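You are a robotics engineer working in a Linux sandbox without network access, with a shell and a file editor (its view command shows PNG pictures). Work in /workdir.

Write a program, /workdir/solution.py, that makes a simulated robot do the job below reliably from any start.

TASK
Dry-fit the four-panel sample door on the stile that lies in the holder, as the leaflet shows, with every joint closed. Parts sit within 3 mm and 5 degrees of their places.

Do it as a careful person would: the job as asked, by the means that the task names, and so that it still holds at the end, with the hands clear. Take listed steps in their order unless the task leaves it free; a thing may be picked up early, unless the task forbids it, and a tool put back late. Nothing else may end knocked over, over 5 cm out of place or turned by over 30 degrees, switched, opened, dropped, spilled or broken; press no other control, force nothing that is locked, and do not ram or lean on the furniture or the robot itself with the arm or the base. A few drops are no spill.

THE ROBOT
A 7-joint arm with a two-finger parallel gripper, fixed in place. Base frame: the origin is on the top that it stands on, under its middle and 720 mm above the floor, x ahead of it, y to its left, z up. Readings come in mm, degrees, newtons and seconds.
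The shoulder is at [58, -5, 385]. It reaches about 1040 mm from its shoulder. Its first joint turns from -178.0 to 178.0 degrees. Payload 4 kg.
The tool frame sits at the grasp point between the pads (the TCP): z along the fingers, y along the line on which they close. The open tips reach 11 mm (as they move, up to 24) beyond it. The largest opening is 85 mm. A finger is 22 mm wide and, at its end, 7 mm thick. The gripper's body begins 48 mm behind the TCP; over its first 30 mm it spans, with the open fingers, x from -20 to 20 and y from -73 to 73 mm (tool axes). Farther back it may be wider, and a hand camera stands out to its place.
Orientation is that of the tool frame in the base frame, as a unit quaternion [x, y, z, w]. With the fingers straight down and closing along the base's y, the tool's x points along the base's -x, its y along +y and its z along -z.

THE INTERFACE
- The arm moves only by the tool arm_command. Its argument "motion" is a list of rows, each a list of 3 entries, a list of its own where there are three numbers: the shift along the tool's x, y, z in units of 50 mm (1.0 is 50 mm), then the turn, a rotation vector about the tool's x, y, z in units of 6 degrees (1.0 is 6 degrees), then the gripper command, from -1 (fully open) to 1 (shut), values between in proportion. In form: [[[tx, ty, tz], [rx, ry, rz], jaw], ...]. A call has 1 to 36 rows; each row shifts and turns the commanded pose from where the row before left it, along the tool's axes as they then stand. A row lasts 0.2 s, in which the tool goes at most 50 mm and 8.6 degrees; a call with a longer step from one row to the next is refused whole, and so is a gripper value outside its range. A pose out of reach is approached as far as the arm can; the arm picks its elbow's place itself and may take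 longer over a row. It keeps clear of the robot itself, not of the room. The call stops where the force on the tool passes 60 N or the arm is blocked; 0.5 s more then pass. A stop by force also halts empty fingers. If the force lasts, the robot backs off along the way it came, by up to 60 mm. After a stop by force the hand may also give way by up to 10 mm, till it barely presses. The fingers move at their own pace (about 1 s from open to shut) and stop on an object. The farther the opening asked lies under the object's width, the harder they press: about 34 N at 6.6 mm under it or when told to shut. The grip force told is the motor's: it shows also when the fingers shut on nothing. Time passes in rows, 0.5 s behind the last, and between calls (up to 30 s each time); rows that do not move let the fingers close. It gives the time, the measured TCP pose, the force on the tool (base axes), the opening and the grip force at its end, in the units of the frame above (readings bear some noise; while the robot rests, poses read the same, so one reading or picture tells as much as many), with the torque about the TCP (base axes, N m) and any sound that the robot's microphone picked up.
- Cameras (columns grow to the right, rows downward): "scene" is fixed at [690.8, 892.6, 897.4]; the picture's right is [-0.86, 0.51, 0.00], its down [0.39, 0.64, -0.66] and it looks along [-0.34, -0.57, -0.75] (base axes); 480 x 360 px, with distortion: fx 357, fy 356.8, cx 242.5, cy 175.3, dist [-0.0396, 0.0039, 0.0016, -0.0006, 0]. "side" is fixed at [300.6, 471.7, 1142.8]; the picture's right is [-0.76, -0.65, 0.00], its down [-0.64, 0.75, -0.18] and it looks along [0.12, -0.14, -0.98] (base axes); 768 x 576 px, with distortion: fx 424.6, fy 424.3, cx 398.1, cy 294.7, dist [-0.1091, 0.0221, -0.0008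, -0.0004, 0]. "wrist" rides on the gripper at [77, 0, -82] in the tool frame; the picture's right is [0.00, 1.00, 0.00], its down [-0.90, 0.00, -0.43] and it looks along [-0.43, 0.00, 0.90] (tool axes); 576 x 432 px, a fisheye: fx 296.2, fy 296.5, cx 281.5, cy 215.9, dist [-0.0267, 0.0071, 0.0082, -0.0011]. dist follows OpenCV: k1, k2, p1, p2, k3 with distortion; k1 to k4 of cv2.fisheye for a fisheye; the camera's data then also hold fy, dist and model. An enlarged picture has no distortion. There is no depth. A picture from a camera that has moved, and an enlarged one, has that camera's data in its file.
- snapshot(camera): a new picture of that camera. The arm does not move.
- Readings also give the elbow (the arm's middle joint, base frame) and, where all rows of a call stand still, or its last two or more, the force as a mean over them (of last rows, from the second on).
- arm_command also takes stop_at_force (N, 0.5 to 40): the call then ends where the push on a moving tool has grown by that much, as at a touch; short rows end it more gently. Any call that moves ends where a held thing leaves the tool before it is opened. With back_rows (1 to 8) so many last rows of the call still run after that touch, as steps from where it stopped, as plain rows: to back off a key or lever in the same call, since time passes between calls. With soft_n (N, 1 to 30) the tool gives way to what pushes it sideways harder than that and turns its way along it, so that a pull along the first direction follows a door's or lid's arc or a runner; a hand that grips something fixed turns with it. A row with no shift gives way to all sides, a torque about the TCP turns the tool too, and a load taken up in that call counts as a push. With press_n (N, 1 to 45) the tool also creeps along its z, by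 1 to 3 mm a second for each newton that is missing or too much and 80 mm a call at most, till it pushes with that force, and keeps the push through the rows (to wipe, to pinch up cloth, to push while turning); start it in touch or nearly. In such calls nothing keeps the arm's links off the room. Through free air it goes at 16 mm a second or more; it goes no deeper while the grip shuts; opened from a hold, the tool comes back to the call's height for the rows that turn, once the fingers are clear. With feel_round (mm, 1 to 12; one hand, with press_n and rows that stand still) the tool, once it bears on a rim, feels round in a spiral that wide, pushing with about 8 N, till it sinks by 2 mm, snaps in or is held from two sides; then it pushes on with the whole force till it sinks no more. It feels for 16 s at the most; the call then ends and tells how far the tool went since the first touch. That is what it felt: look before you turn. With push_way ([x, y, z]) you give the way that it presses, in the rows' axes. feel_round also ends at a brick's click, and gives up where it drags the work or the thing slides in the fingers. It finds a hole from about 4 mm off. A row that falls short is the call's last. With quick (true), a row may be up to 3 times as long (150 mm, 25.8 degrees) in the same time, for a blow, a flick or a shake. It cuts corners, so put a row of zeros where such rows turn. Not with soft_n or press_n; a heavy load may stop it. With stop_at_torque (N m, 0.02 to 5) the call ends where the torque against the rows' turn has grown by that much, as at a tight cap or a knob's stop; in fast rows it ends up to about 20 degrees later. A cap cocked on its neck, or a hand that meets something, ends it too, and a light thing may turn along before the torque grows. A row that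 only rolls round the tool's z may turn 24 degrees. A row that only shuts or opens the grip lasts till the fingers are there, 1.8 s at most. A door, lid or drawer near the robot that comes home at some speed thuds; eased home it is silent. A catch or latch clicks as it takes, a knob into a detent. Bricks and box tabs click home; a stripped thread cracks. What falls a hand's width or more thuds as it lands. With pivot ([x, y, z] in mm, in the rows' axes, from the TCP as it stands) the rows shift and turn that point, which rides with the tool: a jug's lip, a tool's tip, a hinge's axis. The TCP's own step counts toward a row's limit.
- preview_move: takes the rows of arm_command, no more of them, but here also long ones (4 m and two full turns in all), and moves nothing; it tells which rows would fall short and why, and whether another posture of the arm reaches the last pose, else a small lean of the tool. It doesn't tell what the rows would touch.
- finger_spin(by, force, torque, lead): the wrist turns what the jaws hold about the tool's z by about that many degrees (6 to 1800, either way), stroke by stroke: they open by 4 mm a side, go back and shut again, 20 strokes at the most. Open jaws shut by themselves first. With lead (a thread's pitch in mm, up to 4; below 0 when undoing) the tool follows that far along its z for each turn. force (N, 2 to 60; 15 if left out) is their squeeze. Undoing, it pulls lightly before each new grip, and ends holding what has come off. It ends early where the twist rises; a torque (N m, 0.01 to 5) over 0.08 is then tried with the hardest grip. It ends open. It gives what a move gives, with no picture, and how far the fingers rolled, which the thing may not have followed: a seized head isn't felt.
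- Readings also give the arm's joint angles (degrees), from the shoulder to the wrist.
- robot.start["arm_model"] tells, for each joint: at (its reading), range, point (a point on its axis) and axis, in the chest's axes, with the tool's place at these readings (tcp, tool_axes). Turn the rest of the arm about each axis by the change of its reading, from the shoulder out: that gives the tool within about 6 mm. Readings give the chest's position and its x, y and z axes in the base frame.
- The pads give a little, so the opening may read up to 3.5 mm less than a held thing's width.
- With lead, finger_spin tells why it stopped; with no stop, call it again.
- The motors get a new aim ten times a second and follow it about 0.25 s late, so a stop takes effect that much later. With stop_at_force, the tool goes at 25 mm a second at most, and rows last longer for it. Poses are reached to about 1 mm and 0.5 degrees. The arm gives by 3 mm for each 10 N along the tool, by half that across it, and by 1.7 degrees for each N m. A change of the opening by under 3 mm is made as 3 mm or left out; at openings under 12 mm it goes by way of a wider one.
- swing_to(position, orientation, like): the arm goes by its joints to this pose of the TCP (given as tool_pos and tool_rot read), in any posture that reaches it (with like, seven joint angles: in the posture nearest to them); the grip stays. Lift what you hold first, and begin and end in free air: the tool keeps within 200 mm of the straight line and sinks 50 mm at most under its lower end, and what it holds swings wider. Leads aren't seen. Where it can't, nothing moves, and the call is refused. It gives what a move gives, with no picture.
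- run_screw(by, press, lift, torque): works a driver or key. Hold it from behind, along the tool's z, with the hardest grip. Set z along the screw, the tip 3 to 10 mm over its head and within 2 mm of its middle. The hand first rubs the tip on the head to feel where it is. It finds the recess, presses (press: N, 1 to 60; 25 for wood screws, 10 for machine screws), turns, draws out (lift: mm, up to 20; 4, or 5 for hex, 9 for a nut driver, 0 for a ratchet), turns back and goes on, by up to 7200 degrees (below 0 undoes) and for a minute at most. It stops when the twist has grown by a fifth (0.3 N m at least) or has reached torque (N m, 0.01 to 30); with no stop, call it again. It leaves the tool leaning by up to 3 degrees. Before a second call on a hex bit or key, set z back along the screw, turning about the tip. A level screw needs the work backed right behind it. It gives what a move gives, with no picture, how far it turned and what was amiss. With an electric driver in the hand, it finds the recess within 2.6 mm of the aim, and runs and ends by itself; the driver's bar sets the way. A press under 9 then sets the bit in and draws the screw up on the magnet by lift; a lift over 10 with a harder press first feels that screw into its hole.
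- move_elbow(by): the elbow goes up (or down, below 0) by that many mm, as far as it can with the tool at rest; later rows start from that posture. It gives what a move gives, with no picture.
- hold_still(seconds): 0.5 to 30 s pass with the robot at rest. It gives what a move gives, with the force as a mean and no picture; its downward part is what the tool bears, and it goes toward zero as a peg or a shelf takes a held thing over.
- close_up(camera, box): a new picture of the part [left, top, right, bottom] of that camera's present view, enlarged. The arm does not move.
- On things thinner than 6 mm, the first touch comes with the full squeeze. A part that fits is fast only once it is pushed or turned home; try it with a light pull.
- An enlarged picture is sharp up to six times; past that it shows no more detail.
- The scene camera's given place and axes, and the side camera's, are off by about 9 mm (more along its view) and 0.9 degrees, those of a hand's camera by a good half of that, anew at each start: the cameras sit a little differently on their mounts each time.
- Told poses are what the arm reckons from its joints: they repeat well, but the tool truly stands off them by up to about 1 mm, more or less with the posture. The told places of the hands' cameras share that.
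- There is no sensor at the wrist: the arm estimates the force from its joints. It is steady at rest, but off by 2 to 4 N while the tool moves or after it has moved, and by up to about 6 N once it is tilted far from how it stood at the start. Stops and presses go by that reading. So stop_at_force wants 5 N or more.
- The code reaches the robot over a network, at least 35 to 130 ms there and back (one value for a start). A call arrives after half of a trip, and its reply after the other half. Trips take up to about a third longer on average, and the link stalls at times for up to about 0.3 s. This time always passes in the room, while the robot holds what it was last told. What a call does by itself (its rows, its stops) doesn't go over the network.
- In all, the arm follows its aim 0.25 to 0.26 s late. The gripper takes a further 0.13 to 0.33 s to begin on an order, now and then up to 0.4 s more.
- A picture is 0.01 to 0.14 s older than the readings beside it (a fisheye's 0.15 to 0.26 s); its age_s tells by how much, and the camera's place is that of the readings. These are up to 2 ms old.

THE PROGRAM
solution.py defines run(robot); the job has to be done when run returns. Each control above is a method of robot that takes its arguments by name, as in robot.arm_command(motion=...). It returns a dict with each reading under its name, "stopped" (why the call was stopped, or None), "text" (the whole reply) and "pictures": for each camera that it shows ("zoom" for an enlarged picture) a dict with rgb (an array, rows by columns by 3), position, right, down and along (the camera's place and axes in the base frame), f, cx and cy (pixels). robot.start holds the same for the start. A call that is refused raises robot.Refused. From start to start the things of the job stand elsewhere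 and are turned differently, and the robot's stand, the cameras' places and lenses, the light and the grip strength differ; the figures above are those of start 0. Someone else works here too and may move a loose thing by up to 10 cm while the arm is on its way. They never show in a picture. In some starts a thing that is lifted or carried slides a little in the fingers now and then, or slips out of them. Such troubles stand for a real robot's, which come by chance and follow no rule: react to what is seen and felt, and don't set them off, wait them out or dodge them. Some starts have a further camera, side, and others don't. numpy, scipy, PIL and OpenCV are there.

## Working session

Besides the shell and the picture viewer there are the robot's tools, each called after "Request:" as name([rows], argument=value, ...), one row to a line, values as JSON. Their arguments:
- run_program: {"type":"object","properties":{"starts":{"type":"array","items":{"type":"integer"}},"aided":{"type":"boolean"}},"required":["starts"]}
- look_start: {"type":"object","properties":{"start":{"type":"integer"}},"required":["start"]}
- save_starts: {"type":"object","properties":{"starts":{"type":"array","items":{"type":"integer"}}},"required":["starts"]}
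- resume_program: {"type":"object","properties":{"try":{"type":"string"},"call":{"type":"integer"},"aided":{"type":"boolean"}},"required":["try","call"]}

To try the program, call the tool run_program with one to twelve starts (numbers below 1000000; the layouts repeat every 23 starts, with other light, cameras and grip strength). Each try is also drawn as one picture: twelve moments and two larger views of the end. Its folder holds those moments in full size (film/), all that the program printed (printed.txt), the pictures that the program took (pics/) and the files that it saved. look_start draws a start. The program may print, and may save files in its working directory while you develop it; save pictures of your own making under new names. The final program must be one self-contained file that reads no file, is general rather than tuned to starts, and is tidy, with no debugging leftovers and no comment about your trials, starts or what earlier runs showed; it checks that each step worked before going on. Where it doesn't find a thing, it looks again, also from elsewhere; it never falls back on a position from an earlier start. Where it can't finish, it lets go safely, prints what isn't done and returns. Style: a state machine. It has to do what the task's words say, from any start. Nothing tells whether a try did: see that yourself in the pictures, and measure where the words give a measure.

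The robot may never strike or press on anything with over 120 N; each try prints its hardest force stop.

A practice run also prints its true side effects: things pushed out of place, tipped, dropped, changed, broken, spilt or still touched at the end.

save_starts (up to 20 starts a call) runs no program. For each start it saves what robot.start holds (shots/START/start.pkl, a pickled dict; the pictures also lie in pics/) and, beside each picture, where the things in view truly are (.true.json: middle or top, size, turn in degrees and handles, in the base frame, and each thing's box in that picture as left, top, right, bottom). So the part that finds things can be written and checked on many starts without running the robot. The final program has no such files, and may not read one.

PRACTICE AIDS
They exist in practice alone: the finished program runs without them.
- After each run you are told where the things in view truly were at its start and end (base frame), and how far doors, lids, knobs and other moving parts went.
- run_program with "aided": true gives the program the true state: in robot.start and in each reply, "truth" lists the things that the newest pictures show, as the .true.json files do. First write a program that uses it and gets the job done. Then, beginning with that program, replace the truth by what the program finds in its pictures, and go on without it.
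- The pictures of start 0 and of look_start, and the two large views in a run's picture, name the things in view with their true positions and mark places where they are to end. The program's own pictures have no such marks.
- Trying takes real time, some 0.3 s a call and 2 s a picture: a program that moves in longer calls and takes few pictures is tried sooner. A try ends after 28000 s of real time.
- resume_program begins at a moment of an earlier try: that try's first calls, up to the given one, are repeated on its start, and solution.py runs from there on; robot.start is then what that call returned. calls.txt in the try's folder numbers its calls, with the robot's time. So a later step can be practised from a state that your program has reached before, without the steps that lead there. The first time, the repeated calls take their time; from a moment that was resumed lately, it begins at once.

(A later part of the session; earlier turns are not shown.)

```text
truly, at the end (base frame, mm): door stile middle [357.0, 260.0, 20.0], turned 89.0 degrees; wide door rail middle [189.0, -48.0, 104.0], turned 91.0 degrees; lock rail middle [389.0, -45.0, 104.0], turned 91.0 degrees; narrow door rail middle [289.0, -46.0, 104.0], turned 91.0 degrees; short raised panel middle [346.0, 654.0, 47.0], turned 87.0 degrees; short raised panel middle [226.0, 661.0, 47.0], turned 87.0 degrees; short muntin middle [429.0, 420.0, 15.0], turned 74.0 degrees; long raised panel middle [286.0, 658.0, 47.0], turned 87.0 degrees; long raised panel middle [166.0, 665.0, 47.0], turned 87.0 degrees; long muntin middle [430.0, 237.0, 15.0], turned 93.0 degrees; door stile middle [265.0, 270.0, 32.0], turned 90.0 degrees; panel stand middle [256.0, 659.0, 10.0], turned 87.0 degrees; leaflet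 middle [17.0, 509.0, 133.0], turned 89.0 degrees
5. 113. 101.  64.  78.] score 1.0 #1
   fit [-2.48  0.47 -7.09 -0.01 -0.05 -0.14] sup [1. 1. 1. 1. 1. 1.] seen [ 14. 161.  41. 157.  13.  87.] score 1.0 #2
   fit [-10.98  -4.44  -5.68   0.29   0.09  -0.23] sup [0.98 1.   1.   1.   1.   1.  ] seen [ 12. 141. 122. 102.  69.  76.] score 1.0 #3
   fit [-8.25 -1.18 -5.69  0.11 -0.07 -0.07] sup [1. 1. 1. 1. 1. 1.] seen [ 14. 161.  26. 144.  23.  93.] score 1.0 #4
   fit [-0.66  0.49 -4.48 -0.18 -0.03 -0.12] sup [1. 1. 1. 1. 1. 1.] seen [ 16. 145. 159.  70.  94.  87.] score 1.0 #5
   fit [ 2.39 -9.13 -6.4  -0.09 -0.09 -0.2 ] sup [0.98 1.   1.   1.   1.   1.  ] seen [ 11. 163.  59. 137.  42.  80.] score 1.0 #6
mount [ 6.2  -1.98 -6.66 -0.12 -0.01 -0.09] door [264.92 269.71  31.77   0.    -0.01  89.97] 1.549296611112573
== SURVEY  33.9 [46.5, -0.2, 12.4, 135.7, 14.5, 44.8, -96.8]
survey #7
hull [2.86]
place [(0.85, array([0.89, 0.74])), (0.78, array([0.82, 0.59])), (0.61, array([0.8 , 0.37]))]
slots [[0.7, 0.52, 0.94], [0.92, 0.72, 0.8], [0.76, 0.9, 0.7]]
place [(0.71, array([0.88, 0.68])), (0.71, array([0.88, 0.68])), (0.71, array([0.88, 0.69]))]
slots [[0.74, 0.35, 0.86, 0.57], [0.43, 0.73, 0.52, 0.83], [0.74, 0.35, 0.86, 0.57], [0.43, 0.73, 0.52, 0.83]]
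place [(0.89, array([1.  , 0.89])), (0.8, array([0.25, 0.83])), (0.67, array([0.23, 0.69]))]
place [(0.98, array([0.94, 0.98])), (0.71, array([0.69, 0.69])), (0.42, array([0.41, 0.41]))]
place [(0.98, array([0.89, 0.99])), (0.7, array([0.8 , 0.68])), (0.41, array([0.45, 0.41]))]
[('wide rail (step 2)', [189.1, -47.4, 101.6, 0.0, 0.1, 90.9]), ('lock rail (step 2)', [389.8, -44.8, 102.2, -0.5, -0.1, 91.3]), ('narrow rail (step 2)', [289.6, -45.8, 102.2, 0.1, -0.1, 90.6]), ('short panel (step 3)', [226.5, 662.8, 47.1, 0.6, -0.4, 86.3]), ('long panel (step 3)', [166.8, 665.9, 47.8, 0.8, -0.1, 86.5]), ('short muntin (step 4)', [430.3, 421.8, 12.7, 0.2, 0.0, 74.3]), ('long muntin (step 4)', [430.6, 238.0, 14.9, -0.0, -0.1, 93.4]), ('short panel (step 5)', [345.9, 655.3, 46.1, 0.3, -0.4, 86.7]), ('long panel (step 5)', [286.7, 659.6, 47.3, -1.0, -2.2, 86.3]), ('top stile (step 6)', [357.4, 261.3, 19.6, 0.1, -0.1, 88.6])]
== CHOOSE  46.4 [74.4, 46.1, 16.2, 38.8, -12.6, 84.2, 5.2]
== CLEAR  46.4 [74.4, 46.1, 16.2, 38.8, -12.6, 84.2, 5.2]
Not done, still to fit: wide rail (step 2), lock rail (step 2), narrow rail (step 2), short panel (step 3), long panel (step 3), short muntin (step 4), long muntin (step 4), short panel (step 5), long panel (step 5), top stile (step 6).

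start 9: the program ran to its end; ended at 59 s after 28 calls; force stops 0; side effects: none; picture: runs/018_start9/film.png
truly, at the start (base frame, mm): door stile middle [363.0, 268.0, 20.0], turned 94.0 degrees; wide door rail middle [171.0, -198.0, 104.0], turned 117.0 degrees; lock rail middle [350.0, -107.0, 104.0], turned 117.0 degrees; narrow door rail middle [261.0, -153.0, 104.0], turned 117.0 degrees; short raised panel middle [394.0, 585.0, 47.0], turned 78.0 degrees; short raised panel middle [277.0, 611.0, 47.0], turned 78.0 degrees; short muntin middle [427.0, 344.0, 15.0], turned 92.0 degrees; long raised panel middle [335.0, 598.0, 47.0], turned 78.0 degrees; long raised panel middle [218.0, 623.0, 47.0], turned 78.0 degrees; long muntin middle [424.0, 153.0, 15.0], turned 86.0 degrees; door stile middle [265.0, 220.0, 32.0], turned 90.0 degrees
truly, at the end (base frame, mm): door stile middle [363.0, 268.0, 20.0], turned 94.0 degrees; wide door rail middle [171.0, -198.0, 104.0], turned 117.0 degrees; lock rail middle [350.0, -107.0, 104.0], turned 117.0 degrees; narrow door rail middle [261.0, -153.0, 104.0], turned 117.0 degrees; short raised panel middle [394.0, 585.0, 47.0], turned 78.0 degrees; short raised panel middle [277.0, 611.0, 47.0], turned 78.0 degrees; short muntin middle [427.0, 344.0, 15.0], turned 92.0 degrees; long raised panel middle [335.0, 598.0, 47.0], turned 78.0 degrees; long raised panel middle [218.0, 623.0, 47.0], turned 78.0 degrees; long muntin middle [424.0, 153.0, 15.0], turned 86.0 degrees; door stile middle [265.0, 220.0, 32.0], turned 90.0 degrees; panel stand middle [306.0, 604.0, 10.0], turned 78.0 degrees; leaflet middle [14.0, 532.0, 133.0], turned 91.0 degrees
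3] sup [1. 1. 1. 1. 1. 1.] seen [ 16. 125. 107.  89.  64.  77.] score 1.0 #1
   fit [-0.93 -0.78  0.41  0.    0.07 -0.23] sup [1. 1. 1. 1. 1. 1.] seen [ 14. 161.  38. 157.  13.  87.] score 1.0 #2
   fit [ 5.68 -2.3   0.54 -0.04  0.16 -0.3 ] sup [0.91 1.   1.   1.   1.   1.  ] seen [ 10. 159. 133. 118.  69.  79.] score 0.99 #3
   fit [ 1.67 -4.32 -0.09  0.11  0.24 -0.26] sup [1. 1. 1. 1. 1. 1.] seen [ 14. 171.  15. 165.  14. 107.] score 1.0 #4
   fit [-1.36  1.21  0.81  0.35 -0.03 -0.26] sup [1. 1. 1. 1. 1. 1.] seen [ 18. 148. 160.  67.  88.  82.] score 1.0 #5
   fit [ 2.99  5.15  1.81 -0.06 -0.38 -0.31] sup [0.98 1.   1.   1.   1.   1.  ] seen [ 11. 145.  40. 122.  32.  77.] score 1.0 #6
mount [-6.02 -0.55  0.13  0.21  0.25 -0.2 ] door [265.64 220.38  31.86   0.02  -0.01  89.99] 1.5051368498713353
== SURVEY  33.6 [16.0, -1.5, -3.8, 136.7, 14.3, 45.0, -96.8]
survey #7
hull [2.88]
place [(0.86, array([0.87, 0.84])), (0.67, array([0.78, 0.42])), (0.68, array([0.78, 0.43]))]
slots [[0.7, 0.62, 0.89], [0.94, 0.7, 0.72], [0.75, 0.93, 0.73]]
place [(0.8, array([0.88, 0.79])), (0.8, array([0.89, 0.79])), (0.8, array([0.88, 0.79]))]
slots [[0.9, 0.55, 0.91, 0.68], [0.46, 0.86, 0.5, 0.87], [0.9, 0.55, 0.91, 0.68], [0.46, 0.86, 0.5, 0.87]]
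place [(1.0, array([0.99, 1.  ])), (1.0, array([0.99, 1.  ])), (0.92, array([0.36, 0.95]))]
place [(0.98, array([0.95, 0.99])), (0.43, array([0.33, 0.41])), (0.58, array([0.42, 0.59]))]
place [(0.96, array([0.95, 0.96])), (0.32, array([0.4 , 0.33]))]
[('wide rail (step 2)', [171.6, -197.1, 101.4, 0.3, 0.2, 116.9]), ('lock rail (step 2)', [350.4, -105.4, 102.0, 0.3, -0.1, 116.9]), ('narrow rail (step 2)', [261.3, -151.4, 101.4, 0.1, 0.0, 117.3]), ('short panel (step 3)', [277.4, 613.5, 46.0, 0.0, -0.4, 77.5]), ('long panel (step 3)', [218.2, 625.9, 45.9, 0.2, -0.2, 77.8]), ('short muntin (step 4)', [428.4, 345.3, 15.0, 0.2, 0.2, 92.0]), ('long muntin (step 4)', [425.6, 155.1, 12.0, 0.2, 0.1, 86.7]), ('short panel (step 5)', [394.7, 587.2, 45.0, 0.1, 0.2, 77.5]), ('long panel (step 5)', [336.5, 600.6, 44.7, -0.2, -0.4, 77.6]), ('top stile (step 6)', [363.6, 269.2, 21.9, -0.1, -0.0, 94.1])]
== CHOOSE  45.9 [72.0, 37.6, 9.5, 54.6, -6.5, 76.4, 3.6]
== CLEAR  45.9 [72.0, 37.6, 9.5, 54.6, -6.5, 76.4, 3.6]
Not done, still to fit: wide rail (step 2), lock rail (step 2), narrow rail (step 2), short panel (step 3), long panel (step 3), short muntin (step 4), long muntin (step 4), short panel (step 5), long panel (step 5), top stile (step 6).

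start 10: the program ran to its end; ended at 59 s after 28 calls; force stops 0; side effects: none; picture: runs/018_start10/film.png
truly, at the start (base frame, mm): door stile middle [366.0, 314.0, 20.0], turned 88.0 degrees; wide door rail middle [205.0, -72.0, 104.0], turned 75.0 degrees; lock rail middle [398.0, -123.0, 104.0], turned 75.0 degrees; narrow door rail middle [302.0, -98.0, 104.0], turned 75.0 degrees; short raised panel middle [361.0, 657.0, 47.0], turned 86.0 degrees; short raised panel middle [242.0, 666.0, 47.0], turned 86.0 degrees; short muntin middle [431.0, 382.0, 15.0], turned 91.0 degrees; long raised panel middle [302.0, 661.0, 47.0], turned 86.0 degrees; long raised panel middle [182.0, 670.0, 47.0], turned 86.0 degrees; long muntin middle [428.0, 137.0, 15.0], turned 98.0 degrees; door stile middle [265.0, 270.0, 32.0], turned 90.0 degrees
truly, at the end (base frame, mm): door stile middle [366.0, 314.0, 20.0], turned 88.0 degrees; wide door rail middle [205.0, -72.0, 104.0], turned 75.0 degrees; lock rail middle [398.0, -123.0, 104.0], turned 75.0 degrees; narrow door rail middle [302.0, -98.0, 104.0], turned 75.0 degrees; short raised panel middle [361.0, 657.0, 47.0], turned 86.0 degrees; short raised panel middle [242.0, 666.0, 47.0], turned 86.0 degrees; short muntin middle [431.0, 382.0, 15.0], turned 91.0 degrees; long raised panel middle [302.0, 661.0, 47.0], turned 86.0 degrees; long raised panel middle [182.0, 670.0, 47.0], turned 86.0 degrees; long muntin middle [428.0, 137.0, 15.0], turned 98.0 degrees; door stile middle [265.0, 270.0, 32.0], turned 90.0 degrees; panel stand middle [272.0, 663.0, 10.0], turned 86.0 degrees
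 101.0, 3.1, 60.1, -2.9]
   fit [-3.57 -5.39  0.77  0.17  0.02  0.33] sup [1. 1. 1. 1. 1. 1.] seen [ 14. 122. 100.  91.  60.  75.] score 1.0 #1
   fit [-2.76  0.17  1.86 -0.01  0.05  0.3 ] sup [1. 1. 1. 1. 1. 1.] seen [ 14. 158.  39. 154.  13.  86.] score 1.0 #2
   fit [-7.36  1.93  0.9   0.    0.25  0.2 ] sup [0.94 1.   1.   1.   1.   1.  ] seen [ 11. 138. 116. 103.  67.  75.] score 1.0 #3
   fit [-3.83  3.93  1.04  0.12  0.04  0.29] sup [1. 1. 1. 1. 1. 1.] seen [ 14. 155.  23. 141.  20.  91.] score 1.0 #4
   fit [-0.69 -1.47  0.91  0.29 -0.29  0.21] sup [1. 1. 1. 1. 1. 1.] seen [ 16. 148. 162.  72.  95.  88.] score 1.0 #5
   fit [-6.08 -4.54  1.9   0.03 -0.32  0.22] sup [0.94 1.   1.   1.   1.   1.  ] seen [ 12. 169.  83. 140.  52.  80.] score 1.0 #6
mount [2.27 2.35 1.85 0.   0.18 0.36] door [263.63 270.15  31.84   0.03   0.01  89.95] 1.24913329125419
== SURVEY  33.5 [31.2, 0.6, -2.9, 134.7, 14.3, 44.7, -96.6]
survey #7
hull [2.32]
place [(0.89, array([0.96, 0.74])), (0.42, array([0.38, 0.53])), (0.89, array([0.96, 0.73]))]
slots [[0.82, 0.5, 0.93], [0.91, 0.72, 0.81], [0.71, 0.94, 0.78]]
place [(0.75, array([0.88, 0.72])), (0.75, array([0.88, 0.72])), (0.75, array([0.88, 0.72]))]
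slots [[0.85, 0.51, 0.88, 0.7], [0.41, 0.92, 0.44, 0.87], [0.85, 0.51, 0.88, 0.7], [0.41, 0.92, 0.44, 0.87]]
place [(1.0, array([1., 1.]))]
place [(0.96, array([0.88, 0.97])), (0.44, array([0.44, 0.43])), (0.63, array([0.63, 0.59]))]
place [(0.97, array([0.92, 0.97])), (0.48, array([0.51, 0.48]))]
[('wide rail (step 2)', [204.0, -71.0, 102.6, 0.1, 0.4, 75.8]), ('lock rail (step 2)', [397.7, -122.4, 103.4, -0.3, 0.2, 75.5]), ('narrow rail (step 2)', [301.0, -96.5, 102.9, 0.1, 0.1, 75.6]), ('short panel (step 3)', [240.6, 667.3, 46.7, 0.4, -0.1, 85.6]), ('long panel (step 3)', [180.9, 671.4, 47.3, 0.5, -0.1, 85.7]), ('short muntin (step 4)', [430.5, 383.4, 14.3, 0.2, 0.2, 91.2]), ('long muntin (step 4)', [427.5, 138.8, 16.5, 0.1, 0.1, 97.6]), ('short panel (step 5)', [360.1, 658.3, 45.8, 0.7, 0.2, 85.6]), ('long panel (step 5)', [301.0, 663.2, 45.7, -0.9, -1.3, 85.9]), ('top stile (step 6)', [365.8, 315.6, 17.9, 0.1, -0.1, 87.6])]
== CHOOSE  46.3 [74.1, 46.0, 14.5, 38.9, -11.1, 83.9, 4.1]
== CLEAR  46.3 [74.1, 46.0, 14.5, 38.9, -11.1, 83.9, 4.1]
Not done, still to fit: wide rail (step 2), lock rail (step 2), narrow rail (step 2), short panel (step 3), long panel (step 3), short muntin (step 4), long muntin (step 4), short panel (step 5), long panel (step 5), top stile (step 6).

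start 11: the program ran to its end; ended at 93 s after 48 calls; force stops 0; side effects: none; picture: runs/018_start11/film.png
truly, at the start (base frame, mm): door stile middle [372.0, 302.0, 20.0], turned 91.0 degrees; wide door rail middle [167.0, -107.0, 104.0], turned 103.0 degrees; lock rail middle [362.0, -60.0, 104.0], turned 103.0 degrees; narrow door rail middle [265.0, -83.0, 104.0], turned 103.0 degrees; short raised panel middle [410.0, 648.0, 47.0], turned 92.0 degrees; short raised panel middle [290.0, 644.0, 47.0], turned 92.0 degrees; short muntin middle [421.0, 382.0, 15.0], turned 91.0 degrees; long raised panel middle [350.0, 646.0, 47.0], turned 92.0 degrees; long raised panel middle [230.0, 642.0, 47.0], turned 92.0 degrees; long muntin middle [438.0, 186.0, 15.0], turned 87.0 degrees; door stile middle [265.0, 270.0, 32.0], turned 90.0 degrees; leaflet middle [0.0, 608.0, 133.0], turned 91.0 degrees
truly, at the end (base frame, mm): door stile middle [372.0, 302.0, 20.0], turned 91.0 degrees; wide door rail middle [167.0, -107.0, 104.0], turned 103.0 degrees; lock rail middle [362.0, -60.0, 104.0], turned 103.0 degrees; narrow door rail middle [265.0, -83.0, 104.0], turned 103.0 degrees; short raised panel middle [410.0, 648.0, 47.0], turned 92.0 degrees; short raised panel middle [290.0, 644.0, 47.0], turned 92.0 degrees; short muntin middle [421.0, 382.0, 15.0], turned 91.0 degrees; long raised panel middle [350.0, 646.0, 47.0], turned 92.0 degrees; long raised panel middle [230.0, 642.0, 47.0], turned 92.0 degrees; long muntin middle [438.0, 186.0, 15.0], turned 87.0 degrees; door stile middle [265.0, 270.0, 32.0], turned 90.0 degrees; panel stand middle [320.0, 645.0, 10.0], turned 92.0 degrees; leaflet middle [0.0, 608.0, 133.0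], turned 91.0 degrees
7.] score 1.0 #5
   fit [ 8.23 -1.98  1.36 -0.07 -0.49  0.7 ] sup [0.96 1.   1.   1.   1.   1.  ] seen [ 11. 152.  57. 126.  42.  78.] score 1.0 #6
mount [ 0.38 -5.45 -1.88  0.18  0.19  0.77] door [265.04 270.43  31.94   0.01   0.01  90.08] 1.3634802167658997
== SURVEY  34.3 [46.5, -0.8, 13.3, 136.2, 14.5, 44.6, -96.9]
SURVEY: the arm stopped short: stopped in row 6: the arm was blocked (arm near the robot's body); the commanded pose is now the measured one
== RECOVER  44.2 [81.5, 10.6, 28.9, 97.2, -6.0, 62.1, 5.2]
== SURVEY  49.0 [81.3, 9.0, 28.5, 91.5, -4.8, 69.1, 4.0]
SURVEY: the arm stopped short: stopped in row 6: the arm was blocked (arm near the robot's body); the commanded pose is now the measured one
== RECOVER  60.1 [82.9, 9.4, 31.0, 98.6, -6.1, 61.6, 5.4]
== SURVEY  65.1 [82.7, 7.9, 30.6, 92.9, -4.8, 68.6, 4.2]
survey #7
hull [2.48]
place [(0.89, array([0.93, 0.82])), (0.85, array([0.91, 0.56])), (0.84, array([0.91, 0.54]))]
slots [[0.76, 0.56, 0.95], [0.91, 0.68, 0.83], [0.74, 0.9, 0.82]]
place [(0.84, array([0.89, 0.84])), (0.85, array([0.89, 0.84])), (0.84, array([0.89, 0.84]))]
slots [[0.87, 0.53, 0.96, 0.68], [0.51, 0.7, 0.52, 0.95], [0.87, 0.53, 0.96, 0.68], [0.51, 0.7, 0.52, 0.95]]
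place [(1.0, array([1., 1.])), (0.83, array([0.34, 0.86])), (0.92, array([0.23, 0.96]))]
place [(0.98, array([0.96, 0.98])), (0.48, array([0.46, 0.47])), (0.46, array([0.5 , 0.46])), (0.68, array([0.57, 0.66]))]
place [(0.98, array([0.96, 0.99])), (0.46, array([0.42, 0.48]))]
[('wide rail (step 2)', [167.2, -105.7, 101.9, 0.2, 0.2, 103.5]), ('lock rail (step 2)', [362.7, -58.5, 102.7, 0.2, -0.1, 103.5]), ('narrow rail (step 2)', [265.2, -81.8, 102.1, 0.2, -0.1, 103.5]), ('short panel (step 3)', [289.6, 646.8, 45.8, -0.6, -0.6, 91.9]), ('long panel (step 3)', [229.1, 644.8, 46.1, 0.1, -0.1, 92.0]), ('short muntin (step 4)', [421.1, 383.4, 14.6, 0.0, -0.0, 91.6]), ('long muntin (step 4)', [438.6, 188.1, 13.2, 0.2, 0.1, 87.6]), ('short panel (step 5)', [409.8, 650.9, 45.1, 0.2, 0.6, 91.9]), ('long panel (step 5)', [343.9, 648.5, 44.6, -1.1, -0.8, 92.0]), ('top stile (step 6)', [372.7, 303.7, 19.6, 0.0, -0.1, 90.7])]
== CHOOSE  79.6 [75.1, 46.0, 17.6, 39.1, -13.6, 84.0, 5.2]
== CLEAR  79.6 [75.1, 46.0, 17.6, 39.1, -13.6, 84.0, 5.2]
Not done, still to fit: wide rail (step 2), lock rail (step 2), narrow rail (step 2), short panel (step 3), long panel (step 3), short muntin (step 4), long muntin (step 4), short panel (step 5), long panel (step 5), top stile (step 6).
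```

```bash
cd /workdir; ls; ls src dev runs; wc -l src/*.py; cat build.sh; cat dev/note.py
```

```text
build.sh
dev
pics
runs
shots
solution.py
src
start0
dev:
f_job_v1.py
kin.py
lib.py
mont.py
note.py
off.py
show.py
src_v1
src_v2
sum.sh
t1.py
t10.py
t11.py
t12.py
t13.py
t14.py
t15.py
t16.py
t17.py
t2.py
t3.py
t4.py
t5.py
t6.py
t7.py
t8.py
t9.py
x_survey.py

runs:
002_start0
003_start0
004_start0
005_start0
006_start0
007_start0
008_start0
009_start0
009_start1
009_start10
009_start11
009_start2
009_start3
009_start4
009_start5
009_start6
009_start7
009_start8
009_start9
010_start0
011_start0
012_start0
013_start0
014_start0
015_start1
015_start2
015_start3
016_start1
017_start0
017_start2
017_start3
017_start4
018_start0
018_start1
018_start10
018_start11
018_start2
018_start3
018_start4
018_start5
018_start6
018_start7
018_start8
018_start9

src:
a_geom.py
b_vision.py
c_survey.py
d_arm.py
e_bench.py
f_plan.py
g_steer.py
h_job.py
  316 src/a_geom.py
  231 src/b_vision.py
  241 src/c_survey.py
  177 src/d_arm.py
  295 src/e_bench.py
  116 src/f_plan.py
   92 src/g_steer.py
  492 src/h_job.py
 1960 total
cd /workdir; cat src/[a-z]_*.py dev/note.py "$@" > solution.py; python3 -m pyflakes solution.py 2>/dev/null; python3 -c "import solution"


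import pickle
_n=[0]
np.set_printoptions(precision=2,suppress=True,linewidth=200)
def _shape(s):
    for k,v in globals().items():
        if v is s: return k
        if isinstance(v,dict) and k.isupper():
            for kk,vv in v.items():
                if vv is s: return '%s[%r]'%(k,kk)
    return s.solids
def _view(v):
    d={k:x for k,x in v.__dict__.items() if k not in('rgb','blurred','unblocked','blockers')}
    d['jpg']=cv2.imencode('.jpg',v.rgb.astype(np.uint8),[1,96])[1]
    d['blockers']=[(_shape(s),p,m) for s,p,m in v.blockers]
    return d
def note(*a,fit=None,job=None,views=None):
    if job is not None:
        _n[0]+=1; a=a+('#%d'%_n[0],); b=job.bench
        with open('job%03d.pkl'%_n[0],'wb') as f:
            pickle.dump(dict(views=[_view(v) for v in views],door=b.door,mount=job.arm.mount,fixtures={_shape(k):v for k,v in b.fixtures.items()},
                parts=[(p.pose,p.astray,p.fitted) for p in b.parts],reply={k:v for k,v in job.arm.reply.items() if k!='pictures'}),f)
    if fit is not None:
        _n[0]+=1; a=a+('#%d'%_n[0],)
        with open('fit%03d.pkl'%_n[0],'wb') as f:
            pickle.dump(dict(views=[_view(v) for v in fit.views],shape=_shape(fit.shape),guess=fit.guess,pose=fit.pose,basis=fit.basis,
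                         others=[(_shape(s),p) for s,p in fit.others]),f)
    print(*a)
```

```bash
cd /workdir; cat src/a_geom.py src/b_vision.py
```

```text
import collections
import dataclasses
import enum
import functools
import itertools

import cv2
import numpy as np
from scipy.ndimage import gaussian_filter
from scipy.optimize import least_squares, linear_sum_assignment
from scipy.spatial import ConvexHull, cKDTree
from scipy.spatial.transform import Rotation


# ----------------------------------------------------------------------------
# Rigid poses: 4 x 4 matrices, in millimetres and degrees
# ----------------------------------------------------------------------------

def pose_of(position=(0, 0, 0), turn=(0, 0, 0)):
    """The pose with this position and rotation vector."""
    pose = np.eye(4)
    pose[:3, :3] = Rotation.from_rotvec(np.radians(turn)).as_matrix()
    pose[:3, 3] = position
    return pose


def shift(x=0.0, y=0.0, z=0.0):
    return pose_of((x, y, z))


def spin(x=0.0, y=0.0, z=0.0):
    return pose_of(turn=(x, y, z))


def twist_of(pose):
    """Position and rotation vector of a pose, as six numbers."""
    return np.r_[pose[:3, 3], np.degrees(Rotation.from_matrix(pose[:3, :3]).as_rotvec())]


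def from_twist(twist):
    return pose_of(twist[:3], twist[3:])


def inverse(pose):
    return np.linalg.inv(pose)


def between(a, b):
    """The twist that takes pose a to pose b, in the axes of a."""
    return twist_of(inverse(a) @ b)


def apply(pose, points):
    return np.asarray(points, float) @ pose[:3, :3].T + pose[:3, 3]


def yaw_of(pose):
    return np.degrees(np.arctan2(pose[1, 0], pose[0, 0]))


def wrap(angle):
    return (angle + 180.0) % 360.0 - 180.0


def norm(vectors):
    return np.linalg.norm(vectors, axis=-1)


def raised(pose, by):
    return shift(z=by) @ pose


def at_height(pose, z):
    return raised(pose, z - pose[2, 3])


def tilt_of(tool):
    """How far the fingers are from pointing straight down."""
    return np.degrees(np.arccos(np.clip(-tool[2, 2], -1, 1)))


def withdrawn(tool, by):
    """The tool moved back as nearly upward as keeps the fingers in their planes."""
    way = np.array([0, 0, 1]) - tool[2, 1] * tool[:3, 1]
    return shift(*(by * way / norm(way))) @ tool


def hand_down(yaw, lean=0.0):
    """Fingers down, camera toward yaw; a positive lean tips the hand away from its camera."""
    return spin(z=yaw) @ spin(y=-lean) @ spin(x=180)


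# ----------------------------------------------------------------------------
# Shapes: unions of convex solids. Every part has x along the door, y through
# it and z up, about its own middle.
# ----------------------------------------------------------------------------

class Shape:
    """Convex solids, each given by its corners, with sample points along the outer edges."""

    def __init__(self, solids, spacing=2.0):
        self.solids, planes = solids, []
        for corners in solids:
            faces = ConvexHull(corners).equations
            planes.append(faces[np.unique(faces.round(4) + 0.0, axis=0, return_index=True)[1]])
        self.planes = np.vstack(planes)
        self.starts = np.cumsum([0] + [len(p) for p in planes[:-1]])
        self.low, self.high = np.vstack(solids).min(0), np.vstack(solids).max(0)
        edges = []
        for corners, faces in zip(solids, planes):
            on = np.abs(corners @ faces[:, :3].T + faces[:, 3]) < 1e-3
            for i, j in itertools.combinations(range(len(corners)), 2):
                if (on[i] & on[j]).sum() == 2:
                    edges.append(self.edge(corners[i], corners[j], faces[on[i] & on[j], :3], spacing))
        self.points, self.tangents, self.faces = map(np.concatenate, zip(*edges))
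        self.lines = np.repeat(np.arange(len(edges)), [len(e[0]) for e in edges])

    def edge(self, a, b, faces, spacing):
        """Points, tangents and face normals where this edge is not buried in another solid."""
        count = round(norm(b - a) / spacing - 0.4)
        points = a + (b - a) * (np.arange(count)[:, None] + 0.5) / max(count, 1)
        for mix in ((1, -0.2), (-0.2, 1)):
            points = points[~self.holds(points + 0.05 * np.dot(mix, faces))]
        count = len(points)
        return points, np.tile((b - a) / norm(b - a), (count, 1)), np.tile(faces, (count, 1, 1))

    def distance(self, points):
        """About how far outside the solid each point lies; below zero inside."""
        heights = points @ self.planes[:, :3].T + self.planes[:, 3]
        return np.maximum.reduceat(heights, self.starts, axis=1).min(1)

    def holds(self, points):
        return self.distance(points) < 0

    def hides(self, eye, points, margin):
        """Which points this solid hides from the eye (both in its own frame)."""
        heights = points @ self.planes[:, :3].T + self.planes[:, 3] - margin
        rates = (eye - points) @ self.planes[:, :3].T
        rates[np.abs(rates) < 1e-9] = 1e-9
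        crossing = -heights / rates
        enters = np.maximum.reduceat(np.where(rates < 0, crossing, 0), self.starts, axis=1)
        leaves = np.minimum.reduceat(np.where(rates > 0, crossing, 1), self.starts, axis=1)
        return (leaves > enters).any(1)

    def above(self, z):
        """Keep only the edges above this height."""
        keep = self.points[:, 2] > z
        self.points, self.tangents = self.points[keep], self.tangents[keep]
        self.faces, self.lines = self.faces[keep], self.lines[keep]
        return self

    def corners(self):
        return box(*np.column_stack([self.low, self.high]).ravel())

    def nearby(self, points, within):
        """Those of the points that lie near its box."""
        return points[((points > self.low - within) & (points < self.high + within)).all(1)]

    def body(self, count):
        """Points strewn evenly through it."""
        points = np.random.default_rng(0).uniform(self.low, self.high, (8 * count, 3))
        return points[self.holds(points)][:count]


def clearance(shape, pose, things, most=10.0):
    """About how far a shape stays from the nearest of some (shape, pose) things."""
    for other, place in things:
        relative = inverse(place) @ pose
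        for solid, points in ((other, apply(relative, shape.points)),
                              (shape, apply(inverse(relative), other.points[::2]))):
            most = solid.distance(solid.nearby(points, most)).min(initial=most)
        if most < 0:
            break
    return most


class Relief:
    """How high things stand over each place of the bench, with a margin round them."""

    CELL, HALF, MARGIN = 5.0, 1500.0, 15.0

    def __init__(self, things):
        heights = np.zeros((round(2 * self.HALF / self.CELL),) * 2, np.float32)
        solids = [apply(pose, solid) for shape, pose in things for solid in shape.solids]
        for solid in sorted(solids, key=lambda corners: corners[:, 2].max()):
            cv2.fillConvexPoly(heights, cv2.convexHull(self.cells(solid)), solid[:, 2].max())
        self.heights = cv2.dilate(heights, np.ones((9, 9))) + self.MARGIN

    def cells(self, points):
        return np.rint((points[:, :2] + self.HALF) / self.CELL).astype(np.int32)

    def lift(self, points, floor=0.0):
        """By how much the points have to rise to pass over everything and over the floor."""
        columns, rows = self.cells(points).T
        return max(0.0, (np.maximum(self.heights[rows, columns], floor) - points[:, 2]).max())


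def box(x0, x1, y0, y1, z0, z1):
    return np.array(list(itertools.product((x0, x1), (y0, y1), (z0, z1))), float)


def slab(length, width, z0, z1, x=0.0, y=0.0):
    return box(x - length / 2, x + length / 2, y - width / 2, y + width / 2, z0, z1)


def tenon(length, height, x=0.0):
    """A tongue with chamfered upper and lower ends."""
    half, cut = height / 2, 2 * CHAMFER
    return np.vstack([slab(length, TONGUE, LEAD_IN - half, half - LEAD_IN, x),
                      slab(length - cut, TONGUE - cut, -half, half, x)])


THICK = 26.0            # of stiles, rails and muntins
GROOVE = 7.6            # width of the grooves
GROOVE_DEPTH = 8.0
TONGUE = 7.0            # thickness of tenons and panel rims
CHAMFER = 1.25          # width of the chamfers on tenons and rims
LEAD_IN = 2.1           # length of a tenon's chamfer
TENON = 24.3            # length of a rail's tenons
RAIL = 140.0            # a rail from shoulder to shoulder
STILE_LENGTH = 424.0
STILE_HEIGHT = 40.0
STILE_TOP = 52.0        # top of the stile in the holder
RAIL_WIDTH = {"wide": 60.0, "lock": 50.0, "narrow": 40.0}
RAIL_PLACE = {"wide": -170.0, "lock": -15.0, "narrow": 180.0}
BAY_WIDTH = {"short": 100.0, "long": 150.0}
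BAY_PLACE = {"short": -90.0, "long": 85.0}
PANEL_HEIGHT = 70.5
MUNTIN_HEIGHT = 30.0
BLOCK_SLOTS = (-100, 0, 100)
STAND_SLOTS = (-90, -30, 30, 90)
SLOT_FLOOR, SLOT_TOP = 12.0, 20.0
HAND_CAMERA = (77.0, 0.0, -82.0)


def cheeks(length, height):
    return [slab(length, (THICK - GROOVE) / 2, -height / 2, height / 2, y=side * (THICK + GROOVE) / 4)
            for side in (-1, 1)]


def stile_shape():
    ends = [-STILE_LENGTH / 2, STILE_LENGTH / 2]
    ends[1:1] = [x + side * (RAIL_WIDTH[name] / 2 - 8.8)
                 for name, x in RAIL_PLACE.items() for side in (-1, 1)]
    tops = (20, -6, 12, -6, 12, -6, 20)
    core = [box(a, b, -GROOVE / 2, GROOVE / 2, -20, top) for a, b, top in zip(ends, ends[1:], tops)]
    return Shape(cheeks(STILE_LENGTH, STILE_HEIGHT) + core).above(6)


def top_stile_shape():
    """The stile with its groove down."""
    run = STILE_LENGTH - 42
    plugs = [slab(21, GROOVE, -20, GROOVE_DEPTH - 20, side * (run + 21) / 2) for side in (-1, 1)]
    return Shape(cheeks(STILE_LENGTH, STILE_HEIGHT) + [slab(STILE_LENGTH, GROOVE, GROOVE_DEPTH - 20, 20)] + plugs)


def rail_shape(name):
    half = RAIL_WIDTH[name] / 2
    left = -half if name == "wide" else GROOVE_DEPTH - half
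    right = half if name == "narrow" else half - GROOVE_DEPTH
    core = box(left, right, -GROOVE / 2, GROOVE / 2, -RAIL / 2, RAIL / 2)
    return Shape(cheeks(2 * half, RAIL) + [core, tenon(2 * half - 18, RAIL + 2 * TENON)])


def muntin_shape(bay):
    body, core = BAY_WIDTH[bay] - 2, MUNTIN_HEIGHT - 2 * GROOVE_DEPTH
    stubs = [tenon(7.0, core, side * (body + 7) / 2) for side in (-1, 1)]
    return Shape(cheeks(body, MUNTIN_HEIGHT) + [slab(body, GROOVE, -core / 2, core / 2)] + stubs)


def panel_shape(bay):
    def layer(inset, thickness):
        half = PANEL_HEIGHT / 2 - inset
        return slab(BAY_WIDTH[bay] + 14 - 2 * inset, thickness, -half, half)

    return Shape([np.vstack([layer(0, TONGUE - 2 * CHAMFER), layer(1.5, TONGUE)]),
                  np.vstack([layer(9.6, TONGUE), layer(21, 16)])])


def finger_reach(opening):
    """How far the finger tips reach beyond the TCP."""
    return float(np.interp(opening, (0, 26, 50, 70, 85), (24, 23.5, 20.5, 16, 11)))


@functools.cache
def hand_shape(opening, with_camera=True):
    """The gripper with its camera in the tool frame, about as it takes up room."""
    half, tip = opening / 2, finger_reach(opening)
    knuckle = float(np.interp(opening, (0, 40, 85), (63, 67, 73)))
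    solids = [slab(40, 76, -100, -48)]
    if with_camera:
        solids += [slab(76, 90, -330, -95), box(-50, -25, -18, 18, -120, -80),
                   box(66, 101, -18, 18, -110, -80), box(30, 88, -46, 46, -170, -135)]
    for side in (-1, 1):
        solids.append(slab(23, 10, tip - 40, tip, y=side * (half + 5)))
        solids.append(np.vstack([slab(38, 20, tip - 44, tip - 36, y=side * (half + 10)),
                                 slab(38, 60, -85, -62, y=side * (knuckle - 30))]))
    return Shape(solids, spacing=6.0)


STILE = stile_shape()
TOP_STILE = top_stile_shape()
RAILS = {name: rail_shape(name) for name in RAIL_WIDTH}
RAIL_TOPS = Shape([solid + (x, 0, (STILE_HEIGHT + RAIL) / 2) for name, x in RAIL_PLACE.items()
                   for solid in RAILS[name].solids]).above(130)
MUNTINS = {bay: muntin_shape(bay) for bay in BAY_WIDTH}
PANELS = {bay: panel_shape(bay) for bay in BAY_WIDTH}
HOLDER = Shape([slab(470, 100, 0, 12)]
               + [slab(22, 67, 12, 36, x=s * 224) for s in (-1, 1)]
               + [slab(89, 20, 12, 36, x=s * 145.5, y=t * 23.5) for s in (-1, 1) for t in (-1, 1)])
BLOCK = Shape([slab(100, 270, 0, 34)])
STAND = Shape([slab(130, 220, 0, SLOT_FLOOR)]
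              + [slab(130, 7, SLOT_FLOOR, SLOT_TOP, y=y + s * 8) for y in STAND_SLOTS for s in (-1, 1)])
LEAFLET = Shape([np.vstack([slab(420, 193, 0, 1), slab(420, 2, 264, 265)])], spacing=6.0)
ROBOT_PLATE = Shape([box(-95, 125, -122, 207, 0, 100)], spacing=6.0)
ROBOT_POSTS = Shape([slab(96, 96, 100, 440, x=60), slab(70, 70, 100, 900, -50, 165)], spacing=6.0)


# ----------------------------------------------------------------------------
# Vision: fitting the edges of known shapes to pictures
# ----------------------------------------------------------------------------

class View:
    """A picture with its lens, its pose and the solids that may block its sight."""

    def __init__(self, picture, correction=np.eye(4)):
        self.rgb = np.asarray(picture["rgb"], np.float32)
        axes = np.column_stack([picture["right"], picture["down"], picture["along"]])
        self.told = pose_of(picture["position"],
                            np.degrees(Rotation.from_matrix(axes).as_rotvec()))
        self.pose = self.told @ correction
        self.focal = np.array([picture["f"], picture.get("fy", picture["f"])], float)
        self.centre = np.array([picture["cx"], picture["cy"]], float)
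        self.model, self.dist = picture.get("model"), picture.get("dist")
        self.size = np.array(self.rgb.shape[1::-1])
        self.blockers = []
        self.blurred = {}
        self.unblocked = None

    def project(self, points):
        """Pixels of points in the base frame; far outside for those out of sight."""
        p = apply(inverse(self.pose), points)
        flat = p[..., :2] / np.maximum(p[..., 2:], 1e-3)
        r = np.maximum(norm(flat), 1e-9)[..., None]
        if self.model == "fisheye":
            angle = np.arctan(r)
            flat = flat / r * angle * np.polyval([*self.dist[::-1], 1], angle ** 2)
        elif self.model == "radial":
            k1, k2, p1, p2, k3 = self.dist
            x, y, rr = flat[..., :1], flat[..., 1:], np.minimum(r * r, 4)
            flat = flat * np.polyval([k3, k2, k1, 1], rr) + np.concatenate(
                [2 * p1 * x * y + p2 * (rr + 2 * x * x), p1 * (rr + 2 * y * y) + 2 * p2 * x * y], -1)
        return np.where(r < 2.2, flat * self.focal + self.centre, -1e4)

    def shows(self, pixels, margin=3):
        return ((pixels > margin) & (pixels < self.size - 1 - margin)).all(-1)

    def sees(self, points, blockers):
        seen = self.shows(self.project(points))
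        for shape, pose, margin in blockers + self.blockers:
            local = inverse(pose)
            seen[seen] = ~shape.hides(apply(local, self.pose[:3, 3]), apply(local, points[seen]),
                                      margin)
        return seen

    def clear(self):
        """The pixels that none of the blockers covers."""
        if self.unblocked is None:
            covered = np.zeros(self.rgb.shape[:2], np.uint8)
            for shape, pose, _ in self.blockers:
                for solid in shape.solids:
                    rim = (solid[:, None] + solid) / 2
                    pixels = self.project(apply(pose, rim.reshape(-1, 3)))
                    pixels = pixels[pixels[:, 0] > -1e3].astype(np.int32)
                    if len(pixels):
                        cv2.fillConvexPoly(covered, cv2.convexHull(pixels), 1)
            self.unblocked = cv2.dilate(covered, np.ones((13, 13))) == 0
        return self.unblocked

    def sample(self, pixels, blur):
        if blur not in self.blurred:
            self.blurred[blur] = cv2.GaussianBlur(self.rgb, (0, 0), blur)
        grid = pixels.reshape(len(pixels), -1, 2).astype(np.float32)
        colours = cv2.remap(self.blurred[blur], grid, None, cv2.INTER_LINEAR,
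                            borderMode=cv2.BORDER_REPLICATE)
        return colours.reshape(*pixels.shape[:-1], 3)


class Probe:
    """What one picture shows across each visible edge point of a shape."""

    def __init__(self, view, shape, pose, others, reach, step=1):
        points = apply(pose, shape.points)
        blockers = [(shape, pose, -0.05)] + [(s, p, 0.3) for s, p in others]
        eye = apply(inverse(pose), view.pose[:3, 3])
        fronts = (np.einsum("nij,nj->ni", shape.faces, eye - shape.points) > 0).sum(1)
        index = np.flatnonzero(fronts > 0)
        index = index[view.sees(points[index], blockers)]
        pixels = view.project(points[index])
        along = view.project(points[index] + shape.tangents[index] @ pose[:3, :3].T) - pixels
        depth = norm(points[index] - view.pose[:3, 3])
        facing = norm(along) * depth / view.focal[0]
        keep = (facing > 0.12) & ~self.crowded(pixels, along, depth, shape.lines[index])
        self.index, self.pixels = index[keep], pixels[keep]
        self.weight = np.minimum(facing[keep] * 1.5, 1) * np.where(fronts[self.index] == 1, 1.0, 0.5)
        along = along[keep] / norm(along[keep])[:, None]
        self.normal = along[:, ::-1] * (1, -1)
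        self.step, self.reach = step, reach
        local = shape.points[self.index]
        self.slopes = np.column_stack(
            [((view.project(apply(pose @ from_twist(0.02 * unit), local)) - self.pixels)
              * self.normal).sum(1) for unit in np.eye(6)]) / (0.02 * step)
        self.offsets = np.zeros((len(local), 2 * reach + 1))
        self.peaks = self.offsets.copy()
        if len(local):
            self.find_peaks(view, along)

    @staticmethod
    def crowded(pixels, along, depth, lines):
        """Points that lie too close beside a nearer, parallel edge to be told from it."""
        hidden = np.zeros(len(pixels), bool)
        if len(pixels) > 1:
            unit = along / np.maximum(norm(along), 1e-6)[:, None]
            radius = max(4.0, 1.5 * np.percentile(norm(along), 90))
            i, j = cKDTree(pixels).query_pairs(radius, output_type="ndarray").T
            across = np.abs(((pixels[j] - pixels[i]) * unit[i, ::-1] * (1, -1)).sum(1))
            close = (lines[i] != lines[j]) & (across < 3) & (np.abs((unit[i] * unit[j]).sum(1)) > 0.95)
            close &= np.abs(depth[i] - depth[j]) > 3
            hidden[np.where(depth[i] > depth[j], i, j)[close]] = True
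        return hidden

    def find_peaks(self, view, along):
        across = np.arange(-self.reach - 2, self.reach + 3) * self.step
        grid = (self.pixels[:, None, None] + across[:, None, None] * self.normal[:, None, None]
                + np.array([-2, -1, 0, 1, 2])[:, None] * 1.2 * along[:, None, None])
        colours = view.sample(grid, 0.7 * self.step).mean(2)
        rise = norm(colours[:, 2:] - colours[:, :-2]) / 2
        left, mid, right = rise[:, :-2], rise[:, 1:-1], rise[:, 2:]
        strength = np.maximum(mid - 1.5, 0)
        strength *= (mid >= left) & (mid > right) & view.shows(grid[:, 2:-2, 2], 1)
        self.peaks = strength / (strength + 7)
        bend = np.minimum(left - 2 * mid + right, -1e-6)
        self.offsets = (np.arange(-self.reach, self.reach + 1)
                        + np.clip(0.5 * (left - right) / bend, -0.5, 0.5))

    def match(self, twist, width):
        """The offset and the worth of the best edge near where the twist puts each point."""
        worth = self.peaks * np.exp(-0.5 * ((self.offsets - (self.slopes @ twist)[:, None]) / width) ** 2)
        best = worth.argmax(1)[:, None]
        return (np.take_along_axis(self.offsets, best, 1)[:, 0],
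                np.take_along_axis(worth, best, 1)[:, 0])


class Fit:
    """The pose of a shape that best explains its edges in some pictures.

    spread holds the expected error of the guess, as a twist about the pivot.
    score is the share of the visible edges that were found, and support the
    same for the edges that fix each axis.
    """

    REACH = 30

    def __init__(self, views, shape, guess, spread, others=(), pivot=(0, 0, 0)):
        self.views, self.shape, self.others = views, shape, list(others)
        self.guess = self.pose = guess
        self.basis = np.diag(np.asarray(spread, float))
        self.basis[:3, 3:] = np.radians(np.cross(pivot, self.basis[3:, 3:])).T
        self.support, self.seen = np.zeros(6), np.zeros(6)
        self.covariance = self.basis @ self.basis.T
        self.count, self.score = 0, 0.0
        slopes = np.vstack([probe.slopes for probe in self.probes(1)]) @ self.basis
        if len(slopes) < 8:
            return
        travel = 2.5 * np.percentile(norm(slopes), 90)
        while travel > 3:
            step = int(np.ceil(travel / self.REACH))
            self.search(travel / step, step)
            travel = 5 * step * (step > 1)
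        for widths in ((2.5, 2, 1.5, 1.2), (1.5, 1.2, 1.0), (1.0, 1.0)):
            self.refine(widths)

    def probes(self, reach, step=1):
        return [Probe(v, self.shape, self.pose, self.others, reach, step) for v in self.views]

    def search(self, travel, step):
        """Scatter poses that move the edges by up to travel steps, then finer ones round the best."""
        probes = self.probes(self.REACH + 8, step)
        slopes = np.vstack([probe.slopes for probe in probes]) @ self.basis
        if len(slopes) < 8:
            return
        table = np.vstack([probe.peaks * probe.weight[:, None] for probe in probes])
        axes = np.linalg.eigh(slopes.T @ slopes)[1]
        unit = 1 / np.maximum(np.percentile(np.abs(slopes @ axes), 98, 0), 1e-6)
        telling = np.minimum(norm(slopes @ axes * unit), 1.5)
        table *= (telling / telling.mean())[:, None]
        thin = slice(None, None, len(slopes) // 500 + 1)
        slopes, table = slopes[thin].astype(np.float32), np.pad(table[thin], ((0, 0), (1, 1)))
        columns = np.arange(table.shape[1])
        off = np.linalg.solve(self.basis, between(self.guess, self.pose))
        random = np.random.default_rng(0)
        cloud, size = np.zeros((1, 6)), travel / 2
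        for width, keep in ((travel / 6 + 1, 150), (travel / 12 + 1, 60), (1.5, 30), (1.1, 10), (0.9, 1)):
            soft = (table[:, None] * np.exp(-0.5 * ((columns[:, None] - columns) / width) ** 2)).max(2)
            jumps = random.standard_t(3, (2400, 6)) * np.minimum(size * unit, 1.0)
            cloud = np.vstack([cloud, np.resize(cloud, jumps.shape) + jumps @ axes.T])
            column = np.clip(cloud.astype(np.float32) @ slopes.T + len(columns) / 2, 0, len(columns) - 1)
            score = soft[np.arange(len(soft)), column.astype(np.int16)].sum(1)
            score -= 0.4 * ((cloud + off) ** 2).sum(1)
            cloud, size = cloud[np.argsort(-score)[:keep]], 0.5 * width
        self.pose = self.pose @ from_twist(self.basis @ cloud[0])

    def refine(self, widths):
        probes = self.probes(7)
        slopes = np.vstack([p.slopes for p in probes])
        if not len(slopes):
            return
        share = np.concatenate([p.weight for p in probes])
        prior = inverse(self.basis @ self.basis.T)
        off, twist = between(self.guess, self.pose), np.zeros(6)
        for width in widths:
            offset, worth = map(np.concatenate, zip(*(p.match(twist, width) for p in probes)))
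            weighted = slopes.T * worth * share / 1.5
            self.covariance = inverse(weighted @ slopes + prior)
            twist = self.covariance @ (weighted @ offset - prior @ off)
        self.pose = self.pose @ from_twist(twist)
        found = worth > 0.2
        pull = (slopes / np.maximum(np.abs(slopes).max(0), 1e-9)) ** 2 * share[:, None]
        self.seen = pull.sum(0)
        self.support = found @ pull / np.maximum(self.seen, 1e-9)
        self.count, self.score = len(found), float(found @ share / share.sum())


def calibrate(sightings, stile):
    """How the hand camera sits on its mount, from (view, fit) pairs of the stile in the holder."""
    arm_error = np.diag([0.35, 0.35, 0.35, 0.05, 0.05, 0.05]) ** 2
    seen = [(view.told, inverse(view.pose) @ fit.pose,
             np.linalg.cholesky(inverse(fit.covariance + arm_error)).T) for view, fit in sightings]
    spread = np.array([4, 4, 6, 0.6, 0.6, 0.6, 30, 30, 0.4, 0.08, 0.05, 5])

    def errors(x):
        mount, pose = from_twist(x[:6]), stile @ from_twist(x[6:])
        return np.concatenate([w @ between(pose, told @ mount @ relative)
                               for told, relative, w in seen] + [x / spread])

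    best = least_squares(errors, np.zeros(12), loss="soft_l1", f_scale=2.0)
    return from_twist(best.x[:6]), stile @ from_twist(best.x[6:]), float(np.abs(best.fun).max())
```

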